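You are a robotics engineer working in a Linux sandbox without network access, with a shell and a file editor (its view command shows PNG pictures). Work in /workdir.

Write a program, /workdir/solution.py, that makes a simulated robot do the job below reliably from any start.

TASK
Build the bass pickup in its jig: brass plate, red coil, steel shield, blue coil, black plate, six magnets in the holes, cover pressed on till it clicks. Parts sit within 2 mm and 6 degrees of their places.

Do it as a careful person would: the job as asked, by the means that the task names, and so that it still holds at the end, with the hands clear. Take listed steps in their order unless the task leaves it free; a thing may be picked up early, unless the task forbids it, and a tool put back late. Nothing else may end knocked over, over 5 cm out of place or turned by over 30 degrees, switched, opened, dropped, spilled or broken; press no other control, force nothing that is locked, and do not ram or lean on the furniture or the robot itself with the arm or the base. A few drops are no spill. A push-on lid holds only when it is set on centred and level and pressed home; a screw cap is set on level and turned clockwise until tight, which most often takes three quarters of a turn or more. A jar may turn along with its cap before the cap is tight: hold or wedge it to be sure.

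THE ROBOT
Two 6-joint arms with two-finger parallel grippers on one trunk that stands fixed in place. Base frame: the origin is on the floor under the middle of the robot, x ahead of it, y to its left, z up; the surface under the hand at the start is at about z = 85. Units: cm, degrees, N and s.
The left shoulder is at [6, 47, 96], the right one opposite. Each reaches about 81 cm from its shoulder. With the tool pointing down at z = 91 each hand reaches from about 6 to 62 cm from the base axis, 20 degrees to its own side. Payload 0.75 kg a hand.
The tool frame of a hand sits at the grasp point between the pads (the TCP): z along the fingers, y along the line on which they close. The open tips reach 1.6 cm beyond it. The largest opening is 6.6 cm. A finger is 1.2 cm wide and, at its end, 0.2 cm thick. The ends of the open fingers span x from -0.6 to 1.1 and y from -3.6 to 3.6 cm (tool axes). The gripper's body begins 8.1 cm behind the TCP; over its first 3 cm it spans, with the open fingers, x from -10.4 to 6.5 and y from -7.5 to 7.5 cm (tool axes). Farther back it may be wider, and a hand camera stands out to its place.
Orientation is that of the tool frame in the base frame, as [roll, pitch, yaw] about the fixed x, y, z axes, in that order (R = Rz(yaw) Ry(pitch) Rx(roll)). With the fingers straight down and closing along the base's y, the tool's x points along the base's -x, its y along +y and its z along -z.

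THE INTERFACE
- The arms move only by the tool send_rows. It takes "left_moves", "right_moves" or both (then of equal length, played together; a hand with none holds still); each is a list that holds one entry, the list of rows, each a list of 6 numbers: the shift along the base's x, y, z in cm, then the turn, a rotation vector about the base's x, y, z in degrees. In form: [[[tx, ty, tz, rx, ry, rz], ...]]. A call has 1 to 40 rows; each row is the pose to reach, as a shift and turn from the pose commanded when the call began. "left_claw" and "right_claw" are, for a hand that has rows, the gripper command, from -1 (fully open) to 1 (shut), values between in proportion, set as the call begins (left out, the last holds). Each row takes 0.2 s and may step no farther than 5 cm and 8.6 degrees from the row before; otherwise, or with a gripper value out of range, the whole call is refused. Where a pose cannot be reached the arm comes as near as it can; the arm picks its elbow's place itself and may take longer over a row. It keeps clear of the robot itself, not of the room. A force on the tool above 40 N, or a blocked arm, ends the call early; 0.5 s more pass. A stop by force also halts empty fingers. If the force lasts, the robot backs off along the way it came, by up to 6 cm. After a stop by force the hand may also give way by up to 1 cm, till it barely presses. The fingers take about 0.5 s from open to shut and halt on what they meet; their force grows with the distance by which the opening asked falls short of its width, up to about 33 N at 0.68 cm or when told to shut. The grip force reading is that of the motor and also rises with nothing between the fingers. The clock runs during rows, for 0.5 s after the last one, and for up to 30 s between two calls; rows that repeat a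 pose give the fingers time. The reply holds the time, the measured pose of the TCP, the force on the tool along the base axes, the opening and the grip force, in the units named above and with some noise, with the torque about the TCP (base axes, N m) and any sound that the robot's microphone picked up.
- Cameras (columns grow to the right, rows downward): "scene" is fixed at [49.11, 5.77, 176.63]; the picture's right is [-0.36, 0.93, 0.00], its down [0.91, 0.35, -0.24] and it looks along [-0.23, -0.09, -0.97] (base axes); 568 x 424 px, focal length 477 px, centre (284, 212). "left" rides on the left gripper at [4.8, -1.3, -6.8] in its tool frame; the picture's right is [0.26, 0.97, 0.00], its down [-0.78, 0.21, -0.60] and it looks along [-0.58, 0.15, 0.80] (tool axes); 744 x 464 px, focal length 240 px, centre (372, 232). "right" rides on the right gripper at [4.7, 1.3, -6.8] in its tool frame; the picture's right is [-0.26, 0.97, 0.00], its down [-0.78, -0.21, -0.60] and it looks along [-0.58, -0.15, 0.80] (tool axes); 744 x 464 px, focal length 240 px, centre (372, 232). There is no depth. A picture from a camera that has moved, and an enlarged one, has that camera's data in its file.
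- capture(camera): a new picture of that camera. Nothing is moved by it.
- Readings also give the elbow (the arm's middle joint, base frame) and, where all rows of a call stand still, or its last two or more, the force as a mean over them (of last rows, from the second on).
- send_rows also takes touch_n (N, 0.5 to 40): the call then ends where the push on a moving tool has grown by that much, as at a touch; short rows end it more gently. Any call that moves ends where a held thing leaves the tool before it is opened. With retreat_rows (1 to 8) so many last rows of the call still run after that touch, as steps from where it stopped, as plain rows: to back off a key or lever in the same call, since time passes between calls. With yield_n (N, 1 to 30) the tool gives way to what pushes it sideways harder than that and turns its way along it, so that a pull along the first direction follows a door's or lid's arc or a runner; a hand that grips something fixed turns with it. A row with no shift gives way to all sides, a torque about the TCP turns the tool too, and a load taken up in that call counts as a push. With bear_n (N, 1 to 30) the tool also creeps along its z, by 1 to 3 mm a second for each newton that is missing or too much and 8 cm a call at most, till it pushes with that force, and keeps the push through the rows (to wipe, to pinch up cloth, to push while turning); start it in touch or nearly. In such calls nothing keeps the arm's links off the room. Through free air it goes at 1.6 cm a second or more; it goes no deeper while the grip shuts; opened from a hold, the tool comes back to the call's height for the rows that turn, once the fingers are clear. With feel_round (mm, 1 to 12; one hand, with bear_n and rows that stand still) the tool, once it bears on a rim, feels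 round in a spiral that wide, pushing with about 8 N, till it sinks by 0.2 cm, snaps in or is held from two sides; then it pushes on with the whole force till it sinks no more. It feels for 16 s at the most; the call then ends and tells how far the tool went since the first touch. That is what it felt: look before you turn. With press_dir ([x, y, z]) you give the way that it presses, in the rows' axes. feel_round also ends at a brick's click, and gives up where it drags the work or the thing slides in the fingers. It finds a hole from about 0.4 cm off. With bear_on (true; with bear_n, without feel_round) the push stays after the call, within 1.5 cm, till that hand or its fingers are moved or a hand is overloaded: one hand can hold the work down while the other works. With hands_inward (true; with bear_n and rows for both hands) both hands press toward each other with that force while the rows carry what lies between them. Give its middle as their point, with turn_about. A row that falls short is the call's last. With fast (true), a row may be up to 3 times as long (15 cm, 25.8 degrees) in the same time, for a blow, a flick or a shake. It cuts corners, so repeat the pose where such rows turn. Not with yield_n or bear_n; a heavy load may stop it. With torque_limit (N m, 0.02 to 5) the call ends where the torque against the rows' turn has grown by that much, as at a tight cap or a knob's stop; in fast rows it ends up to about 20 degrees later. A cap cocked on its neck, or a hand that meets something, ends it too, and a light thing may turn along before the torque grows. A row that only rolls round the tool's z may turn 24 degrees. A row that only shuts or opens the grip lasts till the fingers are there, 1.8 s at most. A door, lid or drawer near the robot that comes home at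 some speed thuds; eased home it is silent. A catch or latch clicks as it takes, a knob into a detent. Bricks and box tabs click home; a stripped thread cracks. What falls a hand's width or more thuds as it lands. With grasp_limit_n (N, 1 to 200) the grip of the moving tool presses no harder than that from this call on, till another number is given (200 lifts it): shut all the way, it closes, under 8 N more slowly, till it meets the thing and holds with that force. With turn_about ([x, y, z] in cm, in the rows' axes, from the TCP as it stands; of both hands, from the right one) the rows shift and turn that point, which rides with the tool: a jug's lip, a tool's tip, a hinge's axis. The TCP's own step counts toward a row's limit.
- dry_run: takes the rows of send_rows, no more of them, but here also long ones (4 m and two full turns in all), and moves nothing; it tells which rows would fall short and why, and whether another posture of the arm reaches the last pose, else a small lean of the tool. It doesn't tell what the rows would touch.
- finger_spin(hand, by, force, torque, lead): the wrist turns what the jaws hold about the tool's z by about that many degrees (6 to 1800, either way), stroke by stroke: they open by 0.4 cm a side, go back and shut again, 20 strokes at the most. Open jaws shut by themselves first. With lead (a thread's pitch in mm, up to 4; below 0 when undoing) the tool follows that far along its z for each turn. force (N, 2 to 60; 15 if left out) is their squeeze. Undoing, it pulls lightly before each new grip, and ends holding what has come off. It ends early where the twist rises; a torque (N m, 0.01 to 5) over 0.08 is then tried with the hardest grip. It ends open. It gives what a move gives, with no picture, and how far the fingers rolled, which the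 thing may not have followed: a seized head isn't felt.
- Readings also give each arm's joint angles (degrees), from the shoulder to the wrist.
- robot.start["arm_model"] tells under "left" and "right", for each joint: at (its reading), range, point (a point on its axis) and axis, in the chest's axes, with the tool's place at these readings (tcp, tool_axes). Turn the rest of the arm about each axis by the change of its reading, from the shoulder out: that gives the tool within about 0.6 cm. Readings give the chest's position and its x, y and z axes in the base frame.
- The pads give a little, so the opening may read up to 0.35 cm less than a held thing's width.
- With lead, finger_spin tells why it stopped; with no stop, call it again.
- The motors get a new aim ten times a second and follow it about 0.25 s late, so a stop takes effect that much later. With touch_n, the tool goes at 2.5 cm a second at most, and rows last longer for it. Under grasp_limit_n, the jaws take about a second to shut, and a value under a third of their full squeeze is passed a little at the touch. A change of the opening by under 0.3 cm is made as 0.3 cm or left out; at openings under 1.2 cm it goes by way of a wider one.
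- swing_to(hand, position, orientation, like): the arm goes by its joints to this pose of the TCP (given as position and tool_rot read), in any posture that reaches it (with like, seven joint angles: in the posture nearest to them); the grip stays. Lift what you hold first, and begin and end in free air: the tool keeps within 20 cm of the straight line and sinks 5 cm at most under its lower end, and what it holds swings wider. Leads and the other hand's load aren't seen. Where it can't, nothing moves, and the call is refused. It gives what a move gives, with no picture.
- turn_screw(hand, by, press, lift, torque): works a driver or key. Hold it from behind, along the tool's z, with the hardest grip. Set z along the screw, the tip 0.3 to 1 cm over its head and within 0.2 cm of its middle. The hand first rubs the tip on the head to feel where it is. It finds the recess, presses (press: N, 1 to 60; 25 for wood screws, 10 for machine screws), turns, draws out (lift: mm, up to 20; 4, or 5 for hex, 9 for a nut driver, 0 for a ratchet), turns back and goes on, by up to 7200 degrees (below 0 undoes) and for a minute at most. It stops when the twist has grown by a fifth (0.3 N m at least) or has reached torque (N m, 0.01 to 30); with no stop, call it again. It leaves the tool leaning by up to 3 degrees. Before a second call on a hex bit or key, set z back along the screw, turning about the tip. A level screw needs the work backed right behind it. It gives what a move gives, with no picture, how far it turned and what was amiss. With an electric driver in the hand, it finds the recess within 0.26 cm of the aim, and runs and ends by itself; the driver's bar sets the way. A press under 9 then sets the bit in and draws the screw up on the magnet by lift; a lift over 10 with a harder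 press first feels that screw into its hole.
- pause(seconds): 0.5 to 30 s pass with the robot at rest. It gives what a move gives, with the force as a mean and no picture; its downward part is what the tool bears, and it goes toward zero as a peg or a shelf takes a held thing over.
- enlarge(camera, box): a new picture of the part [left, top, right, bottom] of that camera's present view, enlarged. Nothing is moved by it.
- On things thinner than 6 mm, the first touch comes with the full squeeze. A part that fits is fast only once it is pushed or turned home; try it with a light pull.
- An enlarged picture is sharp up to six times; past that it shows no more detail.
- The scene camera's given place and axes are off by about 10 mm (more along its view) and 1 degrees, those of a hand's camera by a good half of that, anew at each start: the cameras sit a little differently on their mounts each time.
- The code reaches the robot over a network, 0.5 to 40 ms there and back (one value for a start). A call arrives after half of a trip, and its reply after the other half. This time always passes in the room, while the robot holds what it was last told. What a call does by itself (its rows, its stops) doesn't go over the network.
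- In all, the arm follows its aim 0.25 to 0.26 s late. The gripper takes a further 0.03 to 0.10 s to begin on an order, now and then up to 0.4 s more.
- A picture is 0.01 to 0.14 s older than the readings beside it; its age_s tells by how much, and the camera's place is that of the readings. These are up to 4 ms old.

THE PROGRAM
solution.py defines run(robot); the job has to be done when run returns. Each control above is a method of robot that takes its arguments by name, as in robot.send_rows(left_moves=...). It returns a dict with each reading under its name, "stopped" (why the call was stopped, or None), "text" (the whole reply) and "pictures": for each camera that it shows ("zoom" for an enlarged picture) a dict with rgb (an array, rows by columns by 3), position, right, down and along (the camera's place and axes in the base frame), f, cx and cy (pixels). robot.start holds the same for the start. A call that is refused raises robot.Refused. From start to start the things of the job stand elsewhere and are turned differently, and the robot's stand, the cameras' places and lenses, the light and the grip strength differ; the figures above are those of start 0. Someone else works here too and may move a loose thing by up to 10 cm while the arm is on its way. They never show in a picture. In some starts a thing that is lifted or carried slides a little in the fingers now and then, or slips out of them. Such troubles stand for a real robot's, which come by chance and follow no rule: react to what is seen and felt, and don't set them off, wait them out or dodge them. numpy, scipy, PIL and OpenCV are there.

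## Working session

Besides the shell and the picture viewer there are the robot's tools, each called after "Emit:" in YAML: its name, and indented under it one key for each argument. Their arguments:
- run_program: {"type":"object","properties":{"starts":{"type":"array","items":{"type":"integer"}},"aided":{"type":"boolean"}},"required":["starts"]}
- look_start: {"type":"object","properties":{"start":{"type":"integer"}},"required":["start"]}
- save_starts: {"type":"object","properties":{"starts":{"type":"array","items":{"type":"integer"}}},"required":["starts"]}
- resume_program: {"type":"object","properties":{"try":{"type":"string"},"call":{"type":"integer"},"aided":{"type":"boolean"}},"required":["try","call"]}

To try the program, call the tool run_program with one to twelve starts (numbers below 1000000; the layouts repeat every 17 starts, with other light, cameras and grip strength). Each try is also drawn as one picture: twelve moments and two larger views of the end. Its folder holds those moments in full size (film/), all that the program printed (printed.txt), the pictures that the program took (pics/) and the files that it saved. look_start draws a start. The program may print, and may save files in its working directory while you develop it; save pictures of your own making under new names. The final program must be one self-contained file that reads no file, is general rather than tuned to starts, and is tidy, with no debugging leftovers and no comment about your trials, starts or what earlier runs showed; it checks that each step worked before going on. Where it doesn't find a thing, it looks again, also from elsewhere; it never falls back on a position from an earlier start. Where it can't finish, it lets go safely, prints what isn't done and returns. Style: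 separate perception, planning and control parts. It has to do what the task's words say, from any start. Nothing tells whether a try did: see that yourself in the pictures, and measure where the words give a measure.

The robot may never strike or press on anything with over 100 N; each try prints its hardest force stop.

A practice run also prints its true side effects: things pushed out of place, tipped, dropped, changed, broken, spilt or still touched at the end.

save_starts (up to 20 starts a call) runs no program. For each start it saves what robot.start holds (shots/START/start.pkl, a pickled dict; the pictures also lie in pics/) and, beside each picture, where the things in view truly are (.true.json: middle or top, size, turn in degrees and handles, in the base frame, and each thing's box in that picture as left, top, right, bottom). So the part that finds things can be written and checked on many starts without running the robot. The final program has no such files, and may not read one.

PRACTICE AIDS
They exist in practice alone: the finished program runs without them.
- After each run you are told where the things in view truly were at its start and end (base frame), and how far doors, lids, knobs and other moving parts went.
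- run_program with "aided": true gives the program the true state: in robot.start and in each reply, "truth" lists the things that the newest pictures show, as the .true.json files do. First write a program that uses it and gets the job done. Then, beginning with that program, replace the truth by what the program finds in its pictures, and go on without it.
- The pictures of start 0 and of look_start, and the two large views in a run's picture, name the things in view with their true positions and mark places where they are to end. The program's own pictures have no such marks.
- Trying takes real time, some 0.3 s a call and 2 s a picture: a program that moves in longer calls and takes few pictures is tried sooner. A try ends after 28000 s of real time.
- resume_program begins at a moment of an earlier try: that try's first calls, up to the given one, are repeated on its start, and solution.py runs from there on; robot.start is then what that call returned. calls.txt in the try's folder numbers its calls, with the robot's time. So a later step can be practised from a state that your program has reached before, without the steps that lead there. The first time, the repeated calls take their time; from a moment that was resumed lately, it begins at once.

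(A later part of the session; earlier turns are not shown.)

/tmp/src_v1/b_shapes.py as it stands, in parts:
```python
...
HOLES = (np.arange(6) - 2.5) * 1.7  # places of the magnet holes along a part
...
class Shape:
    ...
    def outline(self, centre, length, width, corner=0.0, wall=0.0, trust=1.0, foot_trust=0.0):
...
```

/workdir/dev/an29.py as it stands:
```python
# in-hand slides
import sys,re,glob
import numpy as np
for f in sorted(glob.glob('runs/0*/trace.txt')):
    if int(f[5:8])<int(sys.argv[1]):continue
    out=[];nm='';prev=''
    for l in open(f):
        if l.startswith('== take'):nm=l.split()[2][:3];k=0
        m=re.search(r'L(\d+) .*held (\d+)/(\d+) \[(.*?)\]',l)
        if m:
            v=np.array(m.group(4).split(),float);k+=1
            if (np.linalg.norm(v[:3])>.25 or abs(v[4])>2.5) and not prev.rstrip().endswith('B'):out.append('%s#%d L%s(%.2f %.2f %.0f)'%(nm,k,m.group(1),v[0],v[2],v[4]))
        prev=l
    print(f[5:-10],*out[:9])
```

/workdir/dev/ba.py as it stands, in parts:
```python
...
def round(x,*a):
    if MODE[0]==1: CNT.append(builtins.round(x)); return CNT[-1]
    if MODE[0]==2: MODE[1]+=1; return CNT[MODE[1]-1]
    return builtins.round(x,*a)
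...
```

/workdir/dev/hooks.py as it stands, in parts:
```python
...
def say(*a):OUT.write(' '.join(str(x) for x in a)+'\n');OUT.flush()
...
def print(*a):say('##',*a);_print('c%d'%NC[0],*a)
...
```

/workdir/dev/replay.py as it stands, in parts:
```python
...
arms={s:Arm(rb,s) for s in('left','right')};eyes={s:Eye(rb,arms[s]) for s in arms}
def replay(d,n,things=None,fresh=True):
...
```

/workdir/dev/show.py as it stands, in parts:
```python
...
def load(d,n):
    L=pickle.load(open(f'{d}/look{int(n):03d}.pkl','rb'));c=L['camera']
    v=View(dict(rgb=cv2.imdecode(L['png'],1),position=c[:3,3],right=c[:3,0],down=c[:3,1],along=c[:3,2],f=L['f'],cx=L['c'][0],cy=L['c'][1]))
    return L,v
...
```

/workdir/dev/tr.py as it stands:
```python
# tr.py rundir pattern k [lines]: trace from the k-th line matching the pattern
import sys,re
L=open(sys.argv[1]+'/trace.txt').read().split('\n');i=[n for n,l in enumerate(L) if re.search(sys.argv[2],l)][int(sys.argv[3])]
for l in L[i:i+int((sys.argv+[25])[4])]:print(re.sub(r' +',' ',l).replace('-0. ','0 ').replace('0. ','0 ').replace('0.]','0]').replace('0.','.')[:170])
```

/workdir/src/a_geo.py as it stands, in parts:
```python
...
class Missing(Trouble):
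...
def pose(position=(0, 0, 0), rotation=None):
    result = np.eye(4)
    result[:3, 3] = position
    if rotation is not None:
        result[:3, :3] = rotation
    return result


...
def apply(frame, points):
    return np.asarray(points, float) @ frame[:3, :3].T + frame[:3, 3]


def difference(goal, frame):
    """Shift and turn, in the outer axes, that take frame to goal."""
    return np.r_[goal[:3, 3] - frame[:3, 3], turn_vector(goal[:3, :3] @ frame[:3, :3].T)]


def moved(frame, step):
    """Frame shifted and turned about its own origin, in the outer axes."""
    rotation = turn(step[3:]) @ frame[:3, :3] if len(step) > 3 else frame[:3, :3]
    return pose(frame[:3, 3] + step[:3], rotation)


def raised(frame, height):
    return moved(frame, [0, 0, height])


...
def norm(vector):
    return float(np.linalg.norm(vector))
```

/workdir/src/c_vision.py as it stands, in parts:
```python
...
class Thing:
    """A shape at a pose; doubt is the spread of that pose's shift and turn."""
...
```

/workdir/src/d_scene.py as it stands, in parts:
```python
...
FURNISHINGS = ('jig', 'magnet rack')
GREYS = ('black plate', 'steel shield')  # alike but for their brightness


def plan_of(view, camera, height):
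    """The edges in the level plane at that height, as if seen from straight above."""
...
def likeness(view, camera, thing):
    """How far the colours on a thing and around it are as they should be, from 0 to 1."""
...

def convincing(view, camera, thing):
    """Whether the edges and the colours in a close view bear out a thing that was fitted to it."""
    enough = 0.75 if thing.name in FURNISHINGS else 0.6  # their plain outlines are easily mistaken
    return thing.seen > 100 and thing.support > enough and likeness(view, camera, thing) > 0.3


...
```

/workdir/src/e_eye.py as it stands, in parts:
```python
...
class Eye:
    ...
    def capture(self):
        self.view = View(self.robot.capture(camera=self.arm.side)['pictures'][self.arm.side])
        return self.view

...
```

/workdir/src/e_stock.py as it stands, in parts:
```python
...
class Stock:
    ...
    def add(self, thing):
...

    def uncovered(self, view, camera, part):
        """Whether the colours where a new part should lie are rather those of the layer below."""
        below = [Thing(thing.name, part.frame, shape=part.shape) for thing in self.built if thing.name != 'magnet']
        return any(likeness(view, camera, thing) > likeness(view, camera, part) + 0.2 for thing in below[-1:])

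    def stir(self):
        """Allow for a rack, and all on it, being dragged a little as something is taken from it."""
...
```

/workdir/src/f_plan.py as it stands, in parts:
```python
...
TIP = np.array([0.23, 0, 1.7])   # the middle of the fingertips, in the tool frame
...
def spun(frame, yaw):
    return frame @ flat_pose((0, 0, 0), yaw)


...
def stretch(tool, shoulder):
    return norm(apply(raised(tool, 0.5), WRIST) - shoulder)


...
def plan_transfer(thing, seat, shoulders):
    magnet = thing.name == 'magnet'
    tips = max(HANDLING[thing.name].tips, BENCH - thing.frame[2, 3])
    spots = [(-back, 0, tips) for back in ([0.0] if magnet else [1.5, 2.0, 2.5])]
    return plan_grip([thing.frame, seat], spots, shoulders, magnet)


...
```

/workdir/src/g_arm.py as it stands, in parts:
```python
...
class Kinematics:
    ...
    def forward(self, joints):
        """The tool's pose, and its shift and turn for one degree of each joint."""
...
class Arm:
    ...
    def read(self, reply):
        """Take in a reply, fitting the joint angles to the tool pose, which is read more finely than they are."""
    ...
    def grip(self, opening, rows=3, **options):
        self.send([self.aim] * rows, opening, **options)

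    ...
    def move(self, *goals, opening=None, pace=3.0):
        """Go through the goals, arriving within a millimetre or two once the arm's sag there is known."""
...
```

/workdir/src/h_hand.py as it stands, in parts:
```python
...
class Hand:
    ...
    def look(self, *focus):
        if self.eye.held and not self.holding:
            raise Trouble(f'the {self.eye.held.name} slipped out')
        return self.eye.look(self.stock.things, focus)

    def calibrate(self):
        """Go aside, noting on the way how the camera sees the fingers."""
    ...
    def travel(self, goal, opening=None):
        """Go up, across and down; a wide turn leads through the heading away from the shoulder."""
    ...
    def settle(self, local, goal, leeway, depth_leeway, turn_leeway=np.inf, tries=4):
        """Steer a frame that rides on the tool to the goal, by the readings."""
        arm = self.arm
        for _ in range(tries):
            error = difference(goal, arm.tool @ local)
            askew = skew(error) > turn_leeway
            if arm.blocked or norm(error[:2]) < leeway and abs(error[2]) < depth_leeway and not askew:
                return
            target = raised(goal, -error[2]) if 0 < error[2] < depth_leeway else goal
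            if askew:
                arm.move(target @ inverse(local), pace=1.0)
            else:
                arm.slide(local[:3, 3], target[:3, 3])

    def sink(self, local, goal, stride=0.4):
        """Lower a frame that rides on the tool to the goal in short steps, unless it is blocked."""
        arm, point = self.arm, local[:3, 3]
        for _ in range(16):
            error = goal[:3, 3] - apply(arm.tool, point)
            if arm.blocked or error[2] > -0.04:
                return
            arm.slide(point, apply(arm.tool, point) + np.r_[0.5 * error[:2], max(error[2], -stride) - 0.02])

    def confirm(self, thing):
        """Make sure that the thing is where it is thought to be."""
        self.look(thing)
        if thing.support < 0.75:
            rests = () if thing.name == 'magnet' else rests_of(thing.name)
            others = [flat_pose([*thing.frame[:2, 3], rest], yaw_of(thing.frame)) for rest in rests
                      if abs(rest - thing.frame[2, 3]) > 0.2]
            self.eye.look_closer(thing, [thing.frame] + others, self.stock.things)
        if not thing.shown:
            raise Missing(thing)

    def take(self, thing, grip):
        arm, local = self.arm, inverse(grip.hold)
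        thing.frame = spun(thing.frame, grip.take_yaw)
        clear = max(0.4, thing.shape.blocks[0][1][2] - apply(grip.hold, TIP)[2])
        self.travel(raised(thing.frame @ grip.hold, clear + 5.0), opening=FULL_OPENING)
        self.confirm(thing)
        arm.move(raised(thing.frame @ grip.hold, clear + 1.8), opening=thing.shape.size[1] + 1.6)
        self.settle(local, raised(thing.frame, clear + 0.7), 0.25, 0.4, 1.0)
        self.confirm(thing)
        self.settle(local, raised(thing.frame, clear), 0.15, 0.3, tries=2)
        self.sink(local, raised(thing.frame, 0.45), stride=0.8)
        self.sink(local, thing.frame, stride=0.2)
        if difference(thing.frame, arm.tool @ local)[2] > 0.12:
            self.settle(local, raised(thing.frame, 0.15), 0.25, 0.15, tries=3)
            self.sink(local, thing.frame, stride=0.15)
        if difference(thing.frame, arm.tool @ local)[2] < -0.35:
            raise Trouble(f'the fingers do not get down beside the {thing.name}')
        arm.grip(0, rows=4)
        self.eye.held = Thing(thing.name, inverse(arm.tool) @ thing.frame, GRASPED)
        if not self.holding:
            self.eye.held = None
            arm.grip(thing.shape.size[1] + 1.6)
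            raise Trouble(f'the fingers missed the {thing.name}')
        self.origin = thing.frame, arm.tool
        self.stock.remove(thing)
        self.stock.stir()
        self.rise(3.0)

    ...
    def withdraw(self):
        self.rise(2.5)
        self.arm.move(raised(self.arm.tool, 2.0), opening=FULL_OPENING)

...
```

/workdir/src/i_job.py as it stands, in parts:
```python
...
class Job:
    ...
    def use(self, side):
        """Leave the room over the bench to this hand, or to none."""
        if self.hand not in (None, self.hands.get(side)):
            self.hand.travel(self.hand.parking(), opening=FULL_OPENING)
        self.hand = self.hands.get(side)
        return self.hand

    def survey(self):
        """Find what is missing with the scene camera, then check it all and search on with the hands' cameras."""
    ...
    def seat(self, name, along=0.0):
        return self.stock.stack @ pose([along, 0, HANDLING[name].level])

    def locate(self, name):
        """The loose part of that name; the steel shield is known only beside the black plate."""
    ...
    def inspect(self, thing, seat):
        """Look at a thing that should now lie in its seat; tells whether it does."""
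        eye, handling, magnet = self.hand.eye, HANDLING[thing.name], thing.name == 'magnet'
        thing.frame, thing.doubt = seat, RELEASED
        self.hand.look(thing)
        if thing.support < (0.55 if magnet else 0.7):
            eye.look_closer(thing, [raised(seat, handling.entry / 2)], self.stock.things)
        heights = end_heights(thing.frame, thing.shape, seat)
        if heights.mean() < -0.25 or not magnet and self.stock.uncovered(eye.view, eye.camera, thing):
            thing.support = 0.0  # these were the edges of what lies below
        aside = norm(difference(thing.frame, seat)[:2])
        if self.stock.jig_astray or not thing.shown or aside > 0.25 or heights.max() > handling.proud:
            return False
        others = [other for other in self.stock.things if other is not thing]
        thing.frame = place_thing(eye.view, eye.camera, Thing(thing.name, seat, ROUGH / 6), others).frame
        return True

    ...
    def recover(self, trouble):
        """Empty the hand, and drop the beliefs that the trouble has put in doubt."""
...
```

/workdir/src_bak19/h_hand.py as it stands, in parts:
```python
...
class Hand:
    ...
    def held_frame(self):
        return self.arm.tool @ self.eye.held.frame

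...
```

Emit:
run_program:
  starts: [61,62,63,64,65,66,67,68]
  aided: true

```text
start 61: the program ran to its end; ended at 544 s after 434 calls; force stops 0; side effects: none; picture: runs/021_start61/film.png
truly, at the start (base frame, cm): brass plate middle [53.0, -1.3, 87.7], turned -3.0 degrees; red coil middle [52.4, -14.1, 86.8], turned -3.0 degrees; steel shield middle [52.1, -20.3, 86.4], turned -3.0 degrees; blue coil middle [53.3, 5.1, 86.8], turned -3.0 degrees; black plate middle [52.7, -7.9, 86.4], turned -3.0 degrees; pole magnet middle [37.2, -16.0, 86.9], turned -96.0 degrees; pole magnet middle [36.8, -20.0, 86.9], turned -96.0 degrees; pole magnet middle [36.3, -24.0, 86.9], turned -96.0 degrees; pole magnet middle [41.0, -16.5, 86.9], turned -96.0 degrees; pole magnet middle [40.5, -20.4, 86.9], turned -96.0 degrees; pole magnet middle [40.1, -24.4, 86.9], turned -96.0 degrees; pickup cover middle [53.6, 11.7, 87.6], turned -3.0 degrees; magnet rack middle [38.7, -20.2, 85.7], turned -96.0 degrees; pickup parts rack middle [52.8, -4.5, 85.6], turned -93.0 degrees; felt buffing block middle [68.0, -18.0, 86.5], turned -78.0 degrees; wax tin lid middle [70.0, -28.0, 87.9], turned -90.0 degrees
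truly, at the end (base frame, cm): brass plate middle [39.6, -1.0, 87.8], turned 90.0 degrees; black plate middle [39.7, -0.9, 89.2], turned 90.0 degrees; pole magnet middle [39.7, 3.3, 88.3], turned -83.0 degrees; pole magnet middle [39.7, -0.1, 88.3], turned -84.0 degrees; pole magnet middle [39.6, -3.5, 88.3], turned -76.0 degrees; pole magnet middle [39.7, 1.6, 88.3], turned -80.0 degrees; pole magnet middle [39.7, -1.8, 88.3], turned -79.0 degrees; pole magnet middle [39.6, -5.2, 88.3], turned -80.0 degrees; pickup cover middle [39.6, -1.0, 88.3], turned -90.0 degrees; magnet rack middle [38.5, -20.3, 85.7], turned -96.0 degrees
c31 Trying again, as the fingers do not get down beside the brass plate.
c431 The pickup is built.
 bra:o red:o ste:o blu:o bla:o mag:o mag:o mag:o mag:o mag:o mag:o cov:o

start 62: the program ran to its end; ended at 523 s after 415 calls; force stops 0; side effects: none; picture: runs/021_start62/film.png
truly, at the start (base frame, cm): brass plate middle [42.2, 9.7, 87.7], turned 2.0 degrees; red coil middle [42.6, -3.1, 86.8], turned 2.0 degrees; steel shield middle [42.8, -9.3, 86.4], turned 2.0 degrees; blue coil middle [42.0, 16.1, 86.8], turned 2.0 degrees; black plate middle [42.4, 3.1, 86.4], turned 2.0 degrees; pole magnet middle [26.6, -4.5, 86.9], turned -87.0 degrees; pole magnet middle [26.8, -8.5, 86.9], turned -87.0 degrees; pole magnet middle [27.1, -12.5, 86.9], turned -87.0 degrees; pole magnet middle [30.4, -4.3, 86.9], turned -87.0 degrees; pole magnet middle [30.6, -8.3, 86.9], turned -87.0 degrees; pole magnet middle [30.8, -12.3, 86.9], turned -87.0 degrees; pickup cover middle [41.8, 22.7, 87.6], turned 2.0 degrees; magnet rack middle [28.7, -8.4, 85.7], turned -87.0 degrees; pickup parts rack middle [42.3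, 6.5, 85.6], turned -88.0 degrees; sanding block middle [58.0, 4.0, 86.5], turned -10.0 degrees; felt buffing block middle [58.0, -8.0, 86.5], turned -78.0 degrees
truly, at the end (base frame, cm): brass plate middle [29.6, 9.0, 87.8], turned -90.0 degrees; black plate middle [29.6, 9.0, 89.2], turned -90.0 degrees; pole magnet middle [29.7, 11.5, 88.3], turned -66.0 degrees; pole magnet middle [29.7, 8.1, 88.3], turned -75.0 degrees; pole magnet middle [29.6, 4.7, 88.3], turned -82.0 degrees; pole magnet middle [29.7, 13.2, 88.3], turned -75.0 degrees; pole magnet middle [29.6, 9.8, 88.3], turned -67.0 degrees; pole magnet middle [29.6, 6.4, 88.3], turned -82.0 degrees; pickup cover middle [29.6, 9.0, 88.3], turned -90.0 degrees; magnet rack middle [28.6, -8.5, 85.7], turned -88.0 degrees; pickup parts rack middle [42.3, 6.5, 85.6], turned -88.0 degrees
c412 The pickup is built.
 bra:wo red:o ste:o blu:o bla:o mag:o mag:o mag:o mag:o mag:o mag:o cov:o

start 63: the program ran to its end; ended at 540 s after 431 calls; force stops 0; side effects: none; picture: runs/021_start63/film.png
truly, at the start (base frame, cm): brass plate middle [42.1, 8.4, 87.7], turned -1.0 degrees; red coil middle [41.9, -4.4, 86.8], turned -1.0 degrees; steel shield middle [41.8, -10.6, 86.4], turned -1.0 degrees; blue coil middle [42.1, 14.8, 86.8], turned -1.0 degrees; black plate middle [42.0, 1.8, 86.4], turned -1.0 degrees; pole magnet middle [25.3, -7.0, 86.9], turned -88.0 degrees; pole magnet middle [25.4, -11.0, 86.9], turned -88.0 degrees; pole magnet middle [25.6, -15.0, 86.9], turned -88.0 degrees; pole magnet middle [29.1, -6.9, 86.9], turned -88.0 degrees; pole magnet middle [29.2, -10.9, 86.9], turned -88.0 degrees; pole magnet middle [29.4, -14.9, 86.9], turned -88.0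 degrees; pickup cover middle [42.2, 21.4, 87.6], turned -1.0 degrees; magnet rack middle [27.3, -10.9, 85.7], turned -88.0 degrees; pickup parts rack middle [42.0, 5.2, 85.6], turned -91.0 degrees; felt buffing block middle [58.0, -8.0, 86.5], turned -78.0 degrees; wax tin lid middle [60.0, -18.0, 87.9], turned -90.0 degrees
truly, at the end (base frame, cm): brass plate middle [29.6, 9.0, 87.8], turned -90.0 degrees; black plate middle [29.6, 9.0, 89.2], turned -90.0 degrees; pole magnet middle [29.6, 11.5, 88.3], turned -76.0 degrees; pole magnet middle [29.6, 8.1, 88.3], turned -85.0 degrees; pole magnet middle [29.6, 4.7, 88.3], turned -87.0 degrees; pole magnet middle [29.6, 13.2, 88.3], turned -70.0 degrees; pole magnet middle [29.6, 9.8, 88.3], turned -78.0 degrees; pole magnet middle [29.7, 6.4, 88.3], turned -76.0 degrees; pickup cover middle [29.6, 9.0, 88.3], turned -90.0 degrees; magnet rack middle [27.2, -11.2, 85.7], turned -89.0 degrees; pickup parts rack middle [42.0, 5.2, 85.6], turned -91.0 degrees
c428 The pickup is built.
 bra:o red:o ste:xo blu:o bla:xo mag:o mag:o mag:o mag:o mag:o mag:o cov:o

start 64: the program ran to its end; ended at 526 s after 418 calls; force stops 0; side effects: none; picture: runs/021_start64/film.png
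truly, at the start (base frame, cm): brass plate middle [48.3, 1.6, 87.7], turned 0.0 degrees; red coil middle [48.2, -11.2, 86.8], turned 0.0 degrees; steel shield middle [48.2, -17.4, 86.4], turned 0.0 degrees; blue coil middle [48.3, 8.0, 86.8], turned 0.0 degrees; black plate middle [48.3, -5.0, 86.4], turned 0.0 degrees; pole magnet middle [33.1, -18.0, 86.9], turned -104.0 degrees; pole magnet middle [32.1, -21.9, 86.9], turned -104.0 degrees; pole magnet middle [31.1, -25.8, 86.9], turned -104.0 degrees; pole magnet middle [36.8, -19.0, 86.9], turned -104.0 degrees; pole magnet middle [35.8, -22.8, 86.9], turned -104.0 degrees; pole magnet middle [34.8, -26.7, 86.9], turned -104.0 degrees; pickup cover middle [48.3, 14.6, 87.6], turned 0.0 degrees; magnet rack middle [33.9, -22.4, 85.7], turned -104.0 degrees; pickup parts rack middle [48.3, -1.6, 85.6], turned -90.0 degrees; wax tin lid middle [65.0, -28.0, 87.9], turned -90.0 degrees; wax tin middle [65.0, -28.0, 86.4], turned -90.0 degrees
truly, at the end (base frame, cm): brass plate middle [34.6, -1.0, 87.8], turned -90.0 degrees; black plate middle [34.6, -0.9, 89.2], turned 90.0 degrees; pole magnet middle [34.6, 3.3, 88.3], turned -93.0 degrees; pole magnet middle [34.6, -0.1, 88.3], turned -77.0 degrees; pole magnet middle [34.6, -3.5, 88.3], turned -82.0 degrees; pole magnet middle [34.6, 1.6, 88.3], turned -86.0 degrees; pole magnet middle [34.6, -1.8, 88.3], turned -83.0 degrees; pole magnet middle [34.6, -5.2, 88.3], turned -82.0 degrees; pickup cover middle [34.6, -1.0, 88.3], turned -90.0 degrees; magnet rack middle [33.5, -22.9, 85.7], turned -104.0 degrees; wax tin lid middle [65.0, -28.0, 87.9], turned -90.0 degrees; wax tin middle [65.0, -28.0, 86.4], turned -90.0 degrees
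c415 The pickup is built.
 bra:o red:o ste:o blu:o bla:o mag:o mag:o mag:o mag:o mag:xo mag:o cov:o

start 65: the program ran to its end; ended at 518 s after 413 calls; force stops 0; side effects: none; picture: runs/021_start65/film.png
truly, at the start (base frame, cm): brass plate middle [53.2, 5.2, 87.7], turned 0.0 degrees; red coil middle [53.2, -7.6, 86.8], turned 0.0 degrees; steel shield middle [53.2, -13.8, 86.4], turned 0.0 degrees; blue coil middle [53.2, 11.6, 86.8], turned 0.0 degrees; black plate middle [53.2, -1.4, 86.4], turned 0.0 degrees; pole magnet middle [37.4, -11.5, 86.9], turned -101.0 degrees; pole magnet middle [36.6, -15.5, 86.9], turned -101.0 degrees; pole magnet middle [35.8, -19.4, 86.9], turned -101.0 degrees; pole magnet middle [41.1, -12.3, 86.9], turned -101.0 degrees; pole magnet middle [40.4, -16.2, 86.9], turned -101.0 degrees; pole magnet middle [39.6, -20.1, 86.9], turned -101.0 degrees; pickup cover middle [53.2, 18.2, 87.6], turned 0.0 degrees; magnet rack middle [38.5, -15.8, 85.7], turned -101.0 degrees; pickup parts rack middle [53.2, 2.0, 85.6], turned -90.0 degrees
truly, at the end (base frame, cm): brass plate middle [39.6, 4.0, 87.8], turned -90.0 degrees; black plate middle [39.6, 4.0, 89.2], turned 90.0 degrees; pole magnet middle [39.6, 8.2, 88.3], turned -85.0 degrees; pole magnet middle [39.6, 4.8, 88.3], turned -87.0 degrees; pole magnet middle [39.6, 1.4, 88.3], turned -86.0 degrees; pole magnet middle [39.6, 6.5, 88.3], turned -85.0 degrees; pole magnet middle [39.6, 3.1, 88.3], turned -86.0 degrees; pole magnet middle [39.6, -0.3, 88.3], turned -84.0 degrees; pickup cover middle [39.6, 4.0, 88.3], turned -90.0 degrees; magnet rack middle [38.3, -16.1, 85.7], turned -101.0 degrees
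c410 The pickup is built.
 bra:o red:o ste:xo blu:o bla:o mag:o mag:o mag:o mag:o mag:o mag:o cov:o

start 66: the program ran to its end; ended at 549 s after 427 calls; force stops 0; side effects: none; picture: runs/021_start66/film.png
truly, at the start (base frame, cm): brass plate middle [42.3, 12.4, 87.7], turned 1.0 degrees; red coil middle [42.6, -0.4, 86.8], turned 1.0 degrees; steel shield middle [42.8, -6.6, 86.4], turned 1.0 degrees; blue coil middle [42.1, 18.8, 86.8], turned 1.0 degrees; black plate middle [42.5, 5.8, 86.4], turned 1.0 degrees; pole magnet middle [26.1, -5.7, 86.9], turned -94.0 degrees; pole magnet middle [25.9, -9.7, 86.9], turned -94.0 degrees; pole magnet middle [25.6, -13.7, 86.9], turned -94.0 degrees; pole magnet middle [29.9, -6.0, 86.9], turned -94.0 degrees; pole magnet middle [29.7, -10.0, 86.9], turned -94.0 degrees; pole magnet middle [29.4, -14.0, 86.9], turned -94.0 degrees; pickup cover middle [42.0, 25.4, 87.6], turned 1.0 degrees; magnet rack middle [27.8, -9.9, 85.7], turned -94.0 degrees; pickup parts rack middle [42.4, 9.2, 85.6], turned -89.0 degrees; felt buffing block middle [58.0, -8.0, 86.5], turned -78.0 degrees; sanding block middle [58.0, 4.0, 86.5], turned -10.0 degrees
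truly, at the end (base frame, cm): brass plate middle [29.6, 9.0, 87.8], turned -90.0 degrees; black plate middle [29.7, 8.9, 89.2], turned -90.0 degrees; pole magnet middle [29.7, 13.2, 88.3], turned -75.0 degrees; pole magnet middle [29.6, 9.8, 88.3], turned -76.0 degrees; pole magnet middle [29.6, 6.4, 88.3], turned -75.0 degrees; pole magnet middle [29.7, 11.5, 88.3], turned -84.0 degrees; pole magnet middle [29.7, 8.1, 88.3], turned -80.0 degrees; pole magnet middle [29.6, 4.7, 88.3], turned -83.0 degrees; pickup cover middle [29.6, 9.0, 88.3], turned -90.0 degrees; magnet rack middle [27.6, -10.1, 85.7], turned -95.0 degrees; pickup parts rack middle [42.4, 9.2, 85.6], turned -89.0 degrees
c63 Trying again, as the fingers do not get down beside the red coil.
c70 Trying again, as the fingers do not get down beside the red coil.
c424 The pickup is built.
 bra:o red:o ste:o blu:o bla:o mag:o mag:o mag:o mag:o mag:o mag:o cov:o

start 67: the program ran to its end; ended at 496 s after 383 calls; force stops 0; side effects: none; picture: runs/021_start67/film.png
truly, at the start (base frame, cm): brass plate middle [47.9, 2.8, 87.7], turned 2.0 degrees; red coil middle [48.3, -10.0, 86.8], turned 2.0 degrees; steel shield middle [48.5, -16.2, 86.4], turned 2.0 degrees; blue coil middle [47.7, 9.2, 86.8], turned 2.0 degrees; black plate middle [48.1, -3.8, 86.4], turned 2.0 degrees; pole magnet middle [32.5, -11.4, 86.9], turned -89.0 degrees; pole magnet middle [32.6, -15.4, 86.9], turned -89.0 degrees; pole magnet middle [32.7, -19.4, 86.9], turned -89.0 degrees; pole magnet middle [36.3, -11.3, 86.9], turned -89.0 degrees; pole magnet middle [36.4, -15.3, 86.9], turned -89.0 degrees; pole magnet middle [36.5, -19.3, 86.9], turned -89.0 degrees; pickup cover middle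 [47.5, 15.8, 87.6], turned 2.0 degrees; magnet rack middle [34.5, -15.3, 85.7], turned -89.0 degrees; pickup parts rack middle [48.0, -0.4, 85.6], turned -88.0 degrees; felt buffing block middle [63.0, -13.0, 86.5], turned -78.0 degrees; wax tin lid middle [65.0, -23.0, 87.9], turned -90.0 degrees
truly, at the end (base frame, cm): brass plate middle [34.6, 4.0, 87.8], turned -90.0 degrees; black plate middle [34.6, 4.0, 89.2], turned 90.0 degrees; pole magnet middle [34.6, 6.5, 88.3], turned -79.0 degrees; pole magnet middle [34.6, 3.1, 88.3], turned -80.0 degrees; pole magnet middle [34.6, -0.3, 88.3], turned -76.0 degrees; pole magnet middle [34.6, 8.2, 88.3], turned -78.0 degrees; pole magnet middle [34.6, 4.8, 88.3], turned -74.0 degrees; pole magnet middle [34.6, 1.4, 88.3], turned -77.0 degrees; pickup cover middle [34.6, 4.0, 88.3], turned -90.0 degrees; magnet rack middle [34.5, -15.4, 85.7], turned -89.0 degrees
c380 The pickup is built.
 bra:o red:o ste:o blu:o bla:o mag:o mag:o mag:o mag:o mag:o mag:o cov:o

start 68: the program ran to its end; ended at 517 s after 395 calls; force stops 0; side effects: none; picture: runs/021_start68/film.png
truly, at the start (base frame, cm): brass plate middle [48.1, 5.5, 87.7], turned 1.0 degrees; red coil middle [48.2, -7.3, 86.8], turned 1.0 degrees; steel shield middle [48.3, -13.5, 86.4], turned 1.0 degrees; blue coil middle [48.1, 11.9, 86.8], turned 1.0 degrees; black plate middle [48.2, -1.1, 86.4], turned 1.0 degrees; pole magnet middle [33.2, -12.6, 86.9], turned -90.0 degrees; pole magnet middle [33.2, -16.6, 86.9], turned -90.0 degrees; pole magnet middle [33.2, -20.6, 86.9], turned -90.0 degrees; pole magnet middle [37.0, -12.6, 86.9], turned -90.0 degrees; pole magnet middle [37.0, -16.6, 86.9], turned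 -90.0 degrees; pole magnet middle [37.0, -20.6, 86.9], turned -90.0 degrees; pickup cover middle [48.0, 18.5, 87.6], turned 1.0 degrees; magnet rack middle [35.1, -16.6, 85.7], turned -90.0 degrees; pickup parts rack middle [48.1, 2.3, 85.6], turned -89.0 degrees; felt buffing block middle [63.0, -13.0, 86.5], turned -78.0 degrees; sanding block middle [63.0, -1.0, 86.5], turned -10.0 degrees
truly, at the end (base frame, cm): brass plate middle [34.6, 4.0, 87.8], turned -90.0 degrees; black plate middle [34.6, 4.0, 89.2], turned 90.0 degrees; pole magnet middle [34.6, 6.5, 88.3], turned -84.0 degrees; pole magnet middle [34.6, 3.1, 88.3], turned -82.0 degrees; pole magnet middle [34.6, 1.4, 88.3], turned -77.0 degrees; pole magnet middle [34.6, 8.2, 88.3], turned -76.0 degrees; pole magnet middle [34.6, 4.8, 88.3], turned -68.0 degrees; pole magnet middle [34.6, -0.3, 88.3], turned -72.0 degrees; pickup cover middle [34.6, 4.0, 88.3], turned -90.0 degrees; magnet rack middle [34.9, -16.8, 85.7], turned -89.0 degrees
c392 The pickup is built.
 bra:o red:o ste:o blu:o bla:o mag:o mag:o mag:o mag:o mag:o mag:o cov:o
```

```bash
cd /workdir; cp -r src src_bak21; python dev/tr.py runs/021_start61 'take brass' 0 10; python dev/tr.py runs/021_start66 'take red' 0 30; cat dev/an27.py | head -20
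```

```text
== take brass plate right tilt 38 c22 t=39
 L5 c24 r ok=1 d=[ .12 .02 .09 -.28 .01 -.34] bra:778/82 ste:355/50 moved [-.02 .01 0 0 0 -.11]
 settle .25 n=1 [ .02 -.09 -.11 -.47 .56 .43] 
 L6 c27 r ok=1 d=[0 .04 .03 .02 -.02 .04] bra:767/72 moved [ .01 -.01 0 0 0 .05]
 closer brass plate 767/72 [0 0 0 0 0 0]
 settle .15 n=2 [ .04 -.11 .08 -.17 .6 .27] 
 sink n=0 [ .04 -.11 .13 -.17 .6 .27] 
 sink n=2 [0 -.13 -.48 -.17 .6 .25] B
## Trying again, as the fingers do not get down beside the brass plate.
== take brass plate right tilt 36 c33 t=54
== take red coil right tilt 16 c57 t=99
 L14 c59 r ok=1 d=[ .04 -.07 -.09 .12 -.12 .27] red:1285/91 moved [-.02 -.02 0 0 0 .2 ]
 settle .25 n=2 [-.01 -.13 -.19 .4 -.23 .25] B
 L15 c63 r ok=1 d=[ .02 -.04 0 -.03 0 -.04] red:1397/93 moved [0 0 0 0 0 .03]
 settle .15 n=0 [-.04 -.09 -.89 .44 -.23 .32] B
 sink n=0 [-.04 -.09 -1.01 .44 -.23 .32] B
 sink n=0 [-.04 -.09 -1.46 .44 -.23 .32] B
## Trying again, as the fingers do not get down beside the red coil.
== take red coil right tilt 16 c65 t=110
 L16 c67 r ok=1 d=[-.04 .01 -.01 .08 .06 .08] red:1227/90 moved [ 0 0 0 0 0 .02]
 settle .25 n=1 [ .06 .04 -.53 -.57 .42 .15] B
 L17 c70 r ok=1 d=[ .03 0 0 -.02 -.02 -.01] red:1365/94 moved [-.01 0 0 0 0 .02]
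 settle .15 n=0 [ .02 .04 -1.23 -.55 .44 .17] B
 sink n=0 [ .02 .04 -1.34 -.55 .44 .17] B
 sink n=0 [ .02 .04 -1.79 -.55 .44 .17] B
## Trying again, as the fingers do not get down beside the red coil.
== take red coil right tilt 16 c72 t=118
 L18 c74 r ok=1 d=[-.02 -.03 0 .11 -.04 .04] red:1305/89 moved [ 0 0 0 0 0 -.02]
 settle .25 n=1 [ .09 .01 -.03 -.46 .36 .35] 
 L19 c77 r ok=1 d=[ .01 .01 0 -.03 -.01 .01] red:1367/94 moved [ 0 -.01 0 0 0 -.03]
 settle .15 n=1 [ .02 .03 .05 -.38 .35 .14] 
 sink n=1 [ .04 .08 .14 -.06 .09 .25] 
 sink n=2 [ .09 .04 .12 .25 -.06 .23] 
 settle .25 n=1 [-.01 -.01 0 .13 .04 .28] 
 sink n=2 [-.07 -.01 -.01 .03 .08 .28] 
 shut: opening 2.60 force 29.7
== insert c86 t=133
 L20 c88 r ok=1 d=[ .01 -.06 -.01 -.09 -.11 -.09] jig:433/94 held 1267/86 [ .01 .02 -.03 -.34 .03 -.07]
 L21 c90 r ok=1 d=[ .03 0 -.02 -.08 .02 .01] jig:303/97 held 1257/85 [0 0 0 .02 .03 .02]
 settle .25 n=1 [-.02 -.04 -.13 .16 .1 .29] 
exec(open('dev/replay.py').read().split("if __name__=='__main__' and len(sys.argv)>3")[0])
import re
for d in sys.argv[1:]:
  LOG=pickle.load(open(d+'/log.pkl','rb'));tr=open(d+'/trace.txt').read().split('\n')
  for i,l in enumerate(tr):
    if l.startswith('  shut') and float(tr[i-1].split('[')[1].split()[2])>.13:
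        c=int(re.search(r'c(\d+)',[x for x in tr[i:i+4] if x.startswith('== insert')][0]).group(1))-2
        print(d[-2:],c)
        for e in [e for e in LOG if c-4<e['c']<c]:
            K=arms[e['side']].kinematics;aim,q,lead=e['before']
            z=lambda q:apply(K.forward(q)[0],TIP)
            print('   dq',e['q']-q,'daim',e['aims'][-1]-aim,'lead0',lead[:3],'d',z(e['q'])-z(q))
```

View /workdir/runs/021_start66/film.png

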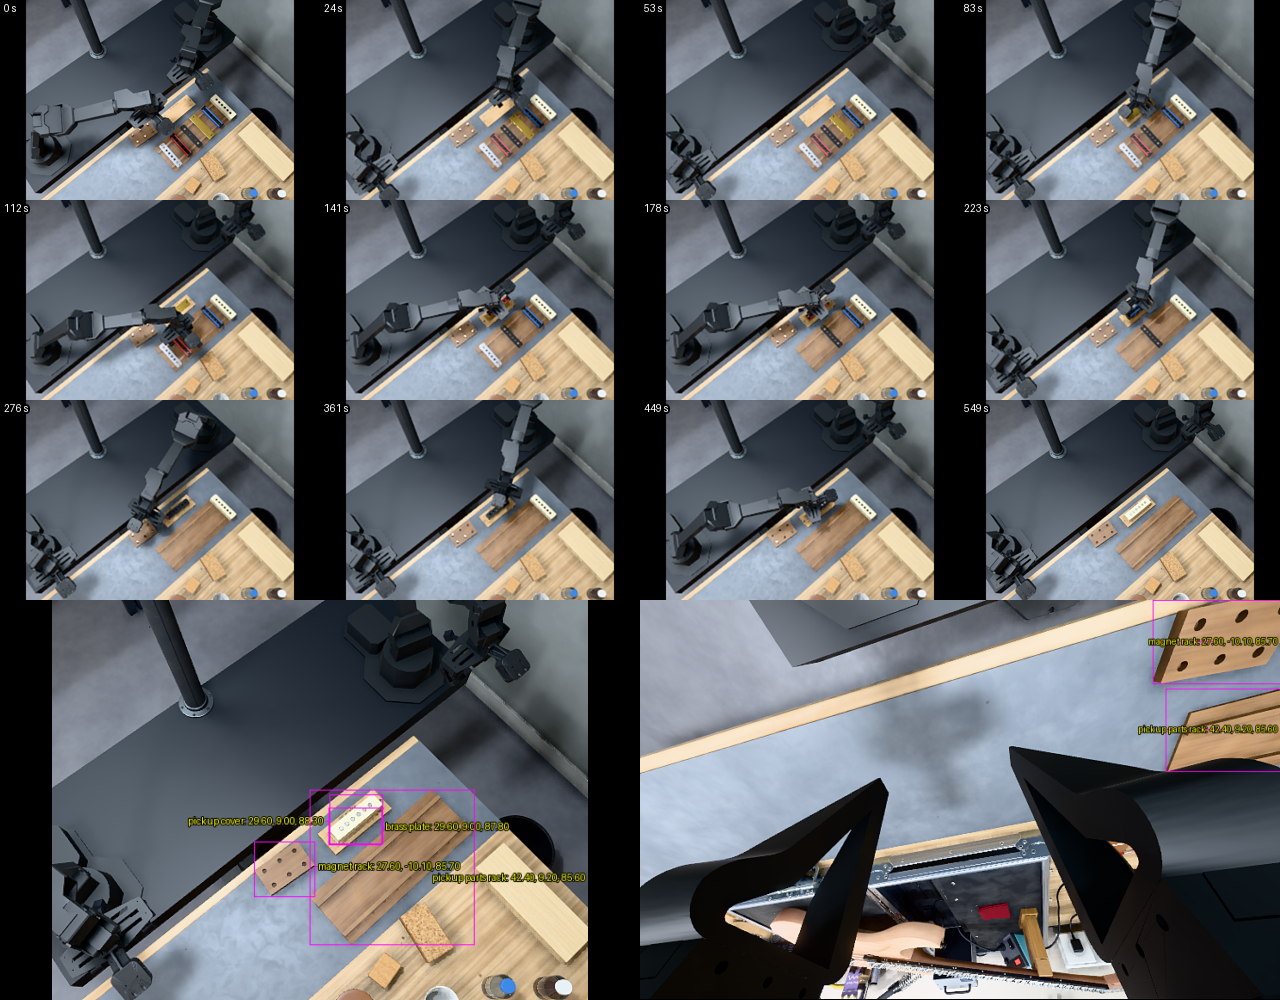

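```bash
cd /workdir && cat > dev/lg.py <<'EOF'
# lg.py rundir c0 c1: the moves of these calls
import sys;_b=sys.argv;sys.argv=_b[:1]
exec(open('dev/replay.py').read().split("if __name__=='__main__' and len(sys.argv)>3")[0]);sys.argv=_b
for e in pickle.load(open(_b[1]+'/log.pkl','rb')):
    if int(_b[2])<=e['c']<=int(_b[3]):
        K=arms[e['side']].kinematics;aim,q,lead=e['before'];z=lambda q:apply(K.forward(q)[0],TIP)
        print(e['c'],'dq',(e['q']-q)[:3],'daim',(e['aims'][-1]-aim)[:3],'lead',lead[:3],e['lead'][:3],'d',z(e['q'])-z(q),'F',e['f'],'rows',len(e['aims']),'reach %.1f'%stretch(K.forward(e['q'])[0],K.shoulder))
EOF
python dev/lg.py runs/021_start66 58 76; python dev/lg.py runs/021_start61 25 31; grep -c " B$" runs/021_*/trace.txt
```

```text
58 dq [ 43.52  75.02 -66.37] daim [ 43.64  75.65 -68.1 ] lead [-0.15 -0.38  0.33] [ 0.15  0.9  -0.33] d [ 15.59  41.5  -14.47] F [-14.8, -25.9, -3.7] rows 20 reach 57.3
60 dq [-0.18  0.13  4.2 ] daim [-0.43  0.27  3.83] lead [ 0.15  0.9  -0.33] [-0.15  0.9   0.33] d [-0.07 -0.12 -2.35] F [5.0, 9.7, 5.4] rows 2 reach 56.5
61 dq [ 0.06  1.25 -1.86] daim [ 0.38  1.66 -2.49] lead [-0.15  0.9   0.33] [ 0.15  0.9  -0.33] d [ 0.19  0.39 -0.22] F [-14.2, -25.1, -3.2] rows 3 reach 56.8
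62 dq [0.07 0.08 0.35] daim [ 0.01 -0.58  1.48] lead [ 0.15  0.9  -0.33] [0.09 0.74 0.33] d [-0.08  0.04 -0.27] F [5.0, 8.7, 5.7] rows 2 reach 56.8
64 dq [-0.03 -0.14 -5.2 ] daim [-0.25 -0.34 -5.65] lead [0.09 0.74 0.33] [-0.13  0.4  -0.33] d [0.04 0.03 2.82] F [-14.8, -21.6, -7.0] rows 5 reach 57.7
65 dq [-0.09 -0.94 -1.53] daim [ 0.   -3.75 -0.33] lead [-0.13  0.4  -0.33] [-0.03 -1.45 -0.33] d [-0.14 -0.43  1.68] F [-1.7, -0.5, -9.5] rows 3 reach 58.0
66 dq [ 0.21 -0.84  1.72] daim [ 0.34 -0.87  3.16] lead [-0.13 -1.45 -0.33] [ 0.15 -0.86  0.33] d [-0.    0.38  0.  ] F [15.9, 25.1, 4.5] rows 4 reach 57.7
68 dq [-0.09  0.08  6.74] daim [-0.46  2.53  5.45] lead [ 0.15 -0.86  0.33] [-0.15  0.9   0.33] d [-0.05 -0.24 -3.59] F [5.4, 11.1, 5.1] rows 4 reach 56.4
69 dq [-0.02  0.05  1.12] daim [-0.06  0.96  0.38] lead [-0.15  0.9   0.33] [-0.15  0.9   0.33] d [ 0.09  0.09 -0.59] F [-1.8, -3.1, 3.8] rows 4 reach 56.2
71 dq [-0.    0.26 -6.16] daim [ 0.04 -0.4  -6.02] lead [-0.15  0.9   0.33] [-0.11  0.86 -0.33] d [0.17 0.14 2.94] F [-14.1, -23.9, -5.7] rows 5 reach 57.4
72 dq [-0.07 -0.33 -3.46] daim [ 0.   -3.86 -1.  ] lead [-0.11  0.86 -0.33] [-0.04 -1.45 -0.33] d [-0.09 -0.26  2.09] F [0.1, -0.4, -9.4] rows 3 reach 58.0
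73 dq [ 0.03 -0.48  3.34] daim [ 0.03 -0.13  3.3 ] lead [-0.11 -1.45 -0.33] [-0.11 -1.45  0.33] d [-0.08  0.01 -1.28] F [18.1, 28.9, 2.6] rows 4 reach 57.4
75 dq [-0.05  0.33  5.03] daim [0.01 3.6  3.78] lead [-0.11 -1.45  0.33] [-0.05  0.9   0.33] d [ 0.02  0.04 -2.92] F [1.9, 5.6, 6.3] rows 4 reach 56.5
76 dq [0.18 0.68 1.36] daim [0.33 0.9  0.97] lead [-0.11  0.9   0.33] [0.15 0.9  0.33] d [-0.08  0.12 -1.34] F [3.5, 3.5, 6.2] rows 4 reach 56.2
25 dq [ 0.02  3.25 -0.43] daim [-0.02  3.22 -0.5 ] lead [ 0.15  0.9  -0.33] [ 0.11  0.9  -0.33] d [ 0.39  0.71 -2.93] F [-13.6, -21.3, 0.6] rows 2 reach 57.2
26 dq [0.15 0.44 1.24] daim [0.02 0.2  2.48] lead [ 0.15  0.9  -0.33] [0.15 0.9  0.33] d [-0.01  0.14 -0.95] F [3.8, 4.5, 6.3] rows 4 reach 57.0
28 dq [-0.26 -0.    1.93] daim [-0.43  0.07  1.51] lead [0.15 0.9  0.33] [-0.15  0.9   0.33] d [ 0.08 -0.28 -1.  ] F [1.2, 2.7, 4.7] rows 3 reach 56.6
29 dq [ 0.28  0.58 -1.26] daim [ 0.47  0.72 -2.11] lead [-0.15  0.9   0.33] [ 0.15  0.9  -0.33] d [-0.09  0.26  0.09] F [-14.7, -25.3, -0.3] rows 2 reach 56.9
30 dq [-0.12 -0.   -0.04] daim [-0.38 -0.52  1.02] lead [ 0.15  0.9  -0.33] [-0.15  0.87  0.33] d [ 0.09 -0.09  0.01] F [-0.6, -0.5, 3.5] rows 2 reach 56.9
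31 dq [ 0.09 -0.01 -0.26] daim [ 0.36  0.54 -1.26] lead [-0.15  0.87  0.33] [ 0.12  0.9  -0.33] d [-0.05  0.1   0.15] F [-15.9, -24.8, 0.1] rows 2 reach 56.9
runs/021_start61/trace.txt:3
runs/021_start62/trace.txt:2
runs/021_start63/trace.txt:1
runs/021_start64/trace.txt:1
runs/021_start65/trace.txt:1
runs/021_start66/trace.txt:12
runs/021_start67/trace.txt:0
runs/021_start68/trace.txt:2
```

```bash
cd /workdir && python - <<'EOF'
def sub(f,a,b):
    s=open(f).read();assert s.count(a)==1,(f,a,s.count(a));open(f,'w').write(s.replace(a,b))
sub('src/h_hand.py','''        arm = self.arm
        for _ in range(tries):''','''        arm = self.arm
        arm.strain = 0.0
        for _ in range(tries):''')
sub('src/h_hand.py','''        arm, point = self.arm, local[:3, 3]
''','''        arm, point = self.arm, local[:3, 3]
        arm.strain = 0.0
''')
sub('src/h_hand.py','''        self.sink(local, thing.frame, stride=0.2)
        if difference(thing.frame, arm.tool @ local)[2] > 0.12:
            self.settle(local, raised(thing.frame, 0.15), 0.25, 0.15, tries=3)
            self.sink(local, thing.frame, stride=0.15)
''','''        self.sink(local, thing.frame, stride=0.2)
        if difference(thing.frame, arm.tool @ local)[2] > 0.12:
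            self.settle(local, raised(thing.frame, 0.15), 0.25, 0.15, tries=3)
        self.sink(local, thing.frame, stride=0.15)
''')
EOF
python dev/an31.py runs/021_*; python dev/an29.py 21; for f in runs/021_*/trace.txt; do grep -A3 "^== press" $f | grep -E "L[0-9]|settle" | head -2 | tr '\n' ' ' | cut -c1-200; echo; grep '!!' $f | cut -c1-260; done
```

```text
63 L25 r ste true [0.  0.1] est [0.05 0.08] yaw 90.0 0.3 lean 1.7 0.49 0.58  n=6 [ 0.05 -0.02 0.06 0.38 -0.7 -0.42] 
63 L42 l bla true [0.08 0.05] est [-0.01  0.04] yaw -90.0 0.1 lean 1.8 -0.06  0.31 5 n=3 [-0.01 0.02 -0.03 -1.01 -0.59 0.16] 
64 L68 r mag true [0.1  0.15] est [0.06 0.11] yaw -84.0 -33.4 lean 1.8 0.61 0.58  n=3 [ 0.01 -0.02 -0.03 -0.55 0.14 0.22] 
65 L24 r ste true [0.   0.05] est [0.06 0.07] yaw 90.0 0.1 lean 0.0 0.54 0.54  n=5 [ 0.04 -0. 0.04 -0.53 -0.01 -0.31] 
021_start61 cov#1 L80(0.10 0.09 4)
021_start62 bla#1 L36(-0.01 0.17 4)
021_start63
021_start64
021_start65
021_start66 mag#3 L62(0.01 0.08 4)
021_start67
021_start68
  L85 c425 r ok=1 d=[ 0.05 -0.06 -0.04  0.14  0.15  0.11] jig:455/96 mag:105/44   settle 0.1 n=3 [ 0.03 -0.09  0.01  0.62 -1.36 -0.31]  

  !! c429 16 None 
  !! c430 24 None heard: snap
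  L84 c408 l ok=1 d=[-0.07 -0.05 -0.08 -0.14 -0.29  0.02] jig:400/94 mag:111/29   settle 0.1 n=2 [ 0.09 -0.02  0.05  0.25  0.21  0.48]  

  !! c411 16 None heard: snap
  L90 c424 l ok=1 d=[-0.02 -0.06 -0.05 -0.03 -0.16 -0.08] jig:432/84   settle 0.1 n=1 [-0.05  0.04 -0.15  0.87  0.59  0.34]  

  !! c426 16 None 
  !! c427 24 None heard: snap
  L86 c411 r ok=1 d=[ 0.07 -0.03 -0.09 -0.57  0.07 -0.08] jig:448/85 mag:113/34   settle 0.1 n=1 [-0.09 -0.02 -0.22  1.55 -1.39  0.25]  

  !! c413 16 None 
  !! c414 24 None heard: snap
  L86 c406 l ok=1 d=[-0.    0.    0.01 -0.03 -0.04 -0.02] jig:481/84 mag:106/33   settle 0.1 n=1 [-0.01 -0.09 -0.09  0.04  0.19 -0.27]  

  !! c408 16 None 
  !! c409 24 None heard: snap
  L89 c420 l ok=1 d=[ 0.01 -0.07 -0.06  0.03 -0.08 -0.11] jig:452/86   settle 0.1 n=1 [-0.03 -0.01  0.02  0.36  0.36 -0.08]  

  !! c422 16 None 
  !! c423 24 None heard: snap
  L83 c376 l ok=1 d=[-0.02  0.01 -0.04 -0.11 -0.24  0.02] jig:400/95   settle 0.1 n=1 [ 0.01  0.08 -0.    0.71  0.6  -0.18]  

  !! c378 16 None 
  !! c379 24 None heard: snap
  L83 c388 l ok=1 d=[ 0.02  0.05 -0.04 -0.13 -0.01 -0.02] jig:485/94 mag:113/22   settle 0.1 n=1 [-0.02  0.   -0.13  0.62  0.56  0.17]  

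  !! c390 16 None 
  !! c391 24 None heard: snap
```

```bash
cd /workdir && cat > dev/an33.py <<'EOF'
# things that moved while not held
import sys,pickle,glob,numpy as np
for d in sys.argv[1:]:
    last={};out=[];touched=set()
    for f in sorted(glob.glob(d+'/look*.pkl')):
        L=pickle.load(open(f,'rb'))
        if L['held']:touched.add({'cover':'pickup cover'}.get(L['held'][0],L['held'][0]))
        for t in L['truth'] or []:
            n=t['name']
            if n=='pole magnet' or n in touched:continue
            c=np.array(t['centre'])
            if n in last and np.linalg.norm(c-last[n])>.45:out.append((L['n'],n,(c-last[n]).round(1).tolist()))
            last[n]=c
    if out:print(d,out)
EOF
python dev/an33.py runs/019_* runs/020_* runs/021_*
```

```text
(no output)
```

```bash
cd /workdir && python - <<'EOF'
def sub(f,a,b):
    s=open(f).read();assert s.count(a)==1,(f,a,s.count(a));open(f,'w').write(s.replace(a,b))
sub('src/e_stock.py','''    def uncovered(self, view, camera, part):
        """Whether the colours where a new part should lie are rather those of the layer below."""
        below = [Thing(thing.name, part.frame, shape=part.shape) for thing in self.built if thing.name != 'magnet']
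        return any(likeness(view, camera, thing) > likeness(view, camera, part) + 0.2 for thing in below[-1:])

''','')
sub('src/d_scene.py','''def convincing(''','''def miscoloured(view, camera, thing):
    """Whether the colours on a thing are rather those of another one with the same outline."""
    if thing.name not in LOOKALIKES:
        return False
    likenesses = {name: likeness(view, camera, Thing(name, thing.frame, shape=thing.shape)) for name in LOOKALIKES}
    return max(likenesses.values()) > likenesses[thing.name] + 0.3


def convincing(''')
sub('src/d_scene.py','''their brightness

''','''their brightness
LOOKALIKES = (*GREYS, 'red coil', 'blue coil')

''')
sub('src/i_job.py','''not magnet and self.stock.uncovered(eye.view, eye.camera, thing)''','''miscoloured(eye.view, eye.camera, thing)''')
sub('src/h_hand.py','''        if not thing.shown:
            raise Missing(thing)''','''        if not thing.shown or miscoloured(self.eye.view, self.eye.camera, thing):
            raise Missing(thing)''')
EOF
cat > dev/x_drop.py <<'EOF'

# ---- experiment: let magnets fall, photograph the bench ----
def _drop(self):
    for hand in self.hands.values():hand.calibrate()
    self.survey()
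    for k in range(6):
        m=self.locate('magnet');seat=self.seat('magnet',HOLES[k]);grip=plan_transfer(m,seat,self.shoulders);hand=self.use(grip.side)
        try:
            hand.take(m,grip)
            if k%3:
                a,b=hand.arm.tool,spun(raised(seat,5.6),grip.seat_yaw)@grip.hold
                a=pose([*a[:2,3],b[2,3]],a[:3,:3]);hand.arm.move(a,moved(a,difference(b,a)*[.25,.6,.45,.8][k%3-1+2*(k//3)]))
            at=hand.eye.held_frame[:3,3];hand.eye.held=None;hand.arm.grip(1.6,rows=10);hand.withdraw()
            say('dropped at',at)
        except Trouble as t:print(t);self.recover(t)
        if k in(0,2,5):
            self.use(None);self.robot.capture(camera='scene');say('truth',[(t['centre'],t['foot_top_z']) for t in TRUTH[0] if t['name']=='pole magnet'])
            for side,v in self.vantages[:6]:
                h=self.use(side);h.travel(v);h.look()
Job.build=_drop
EOF
dev/build.sh dev/hooks.py dev/x_drop.py
```

```text
1864 solution.py
```

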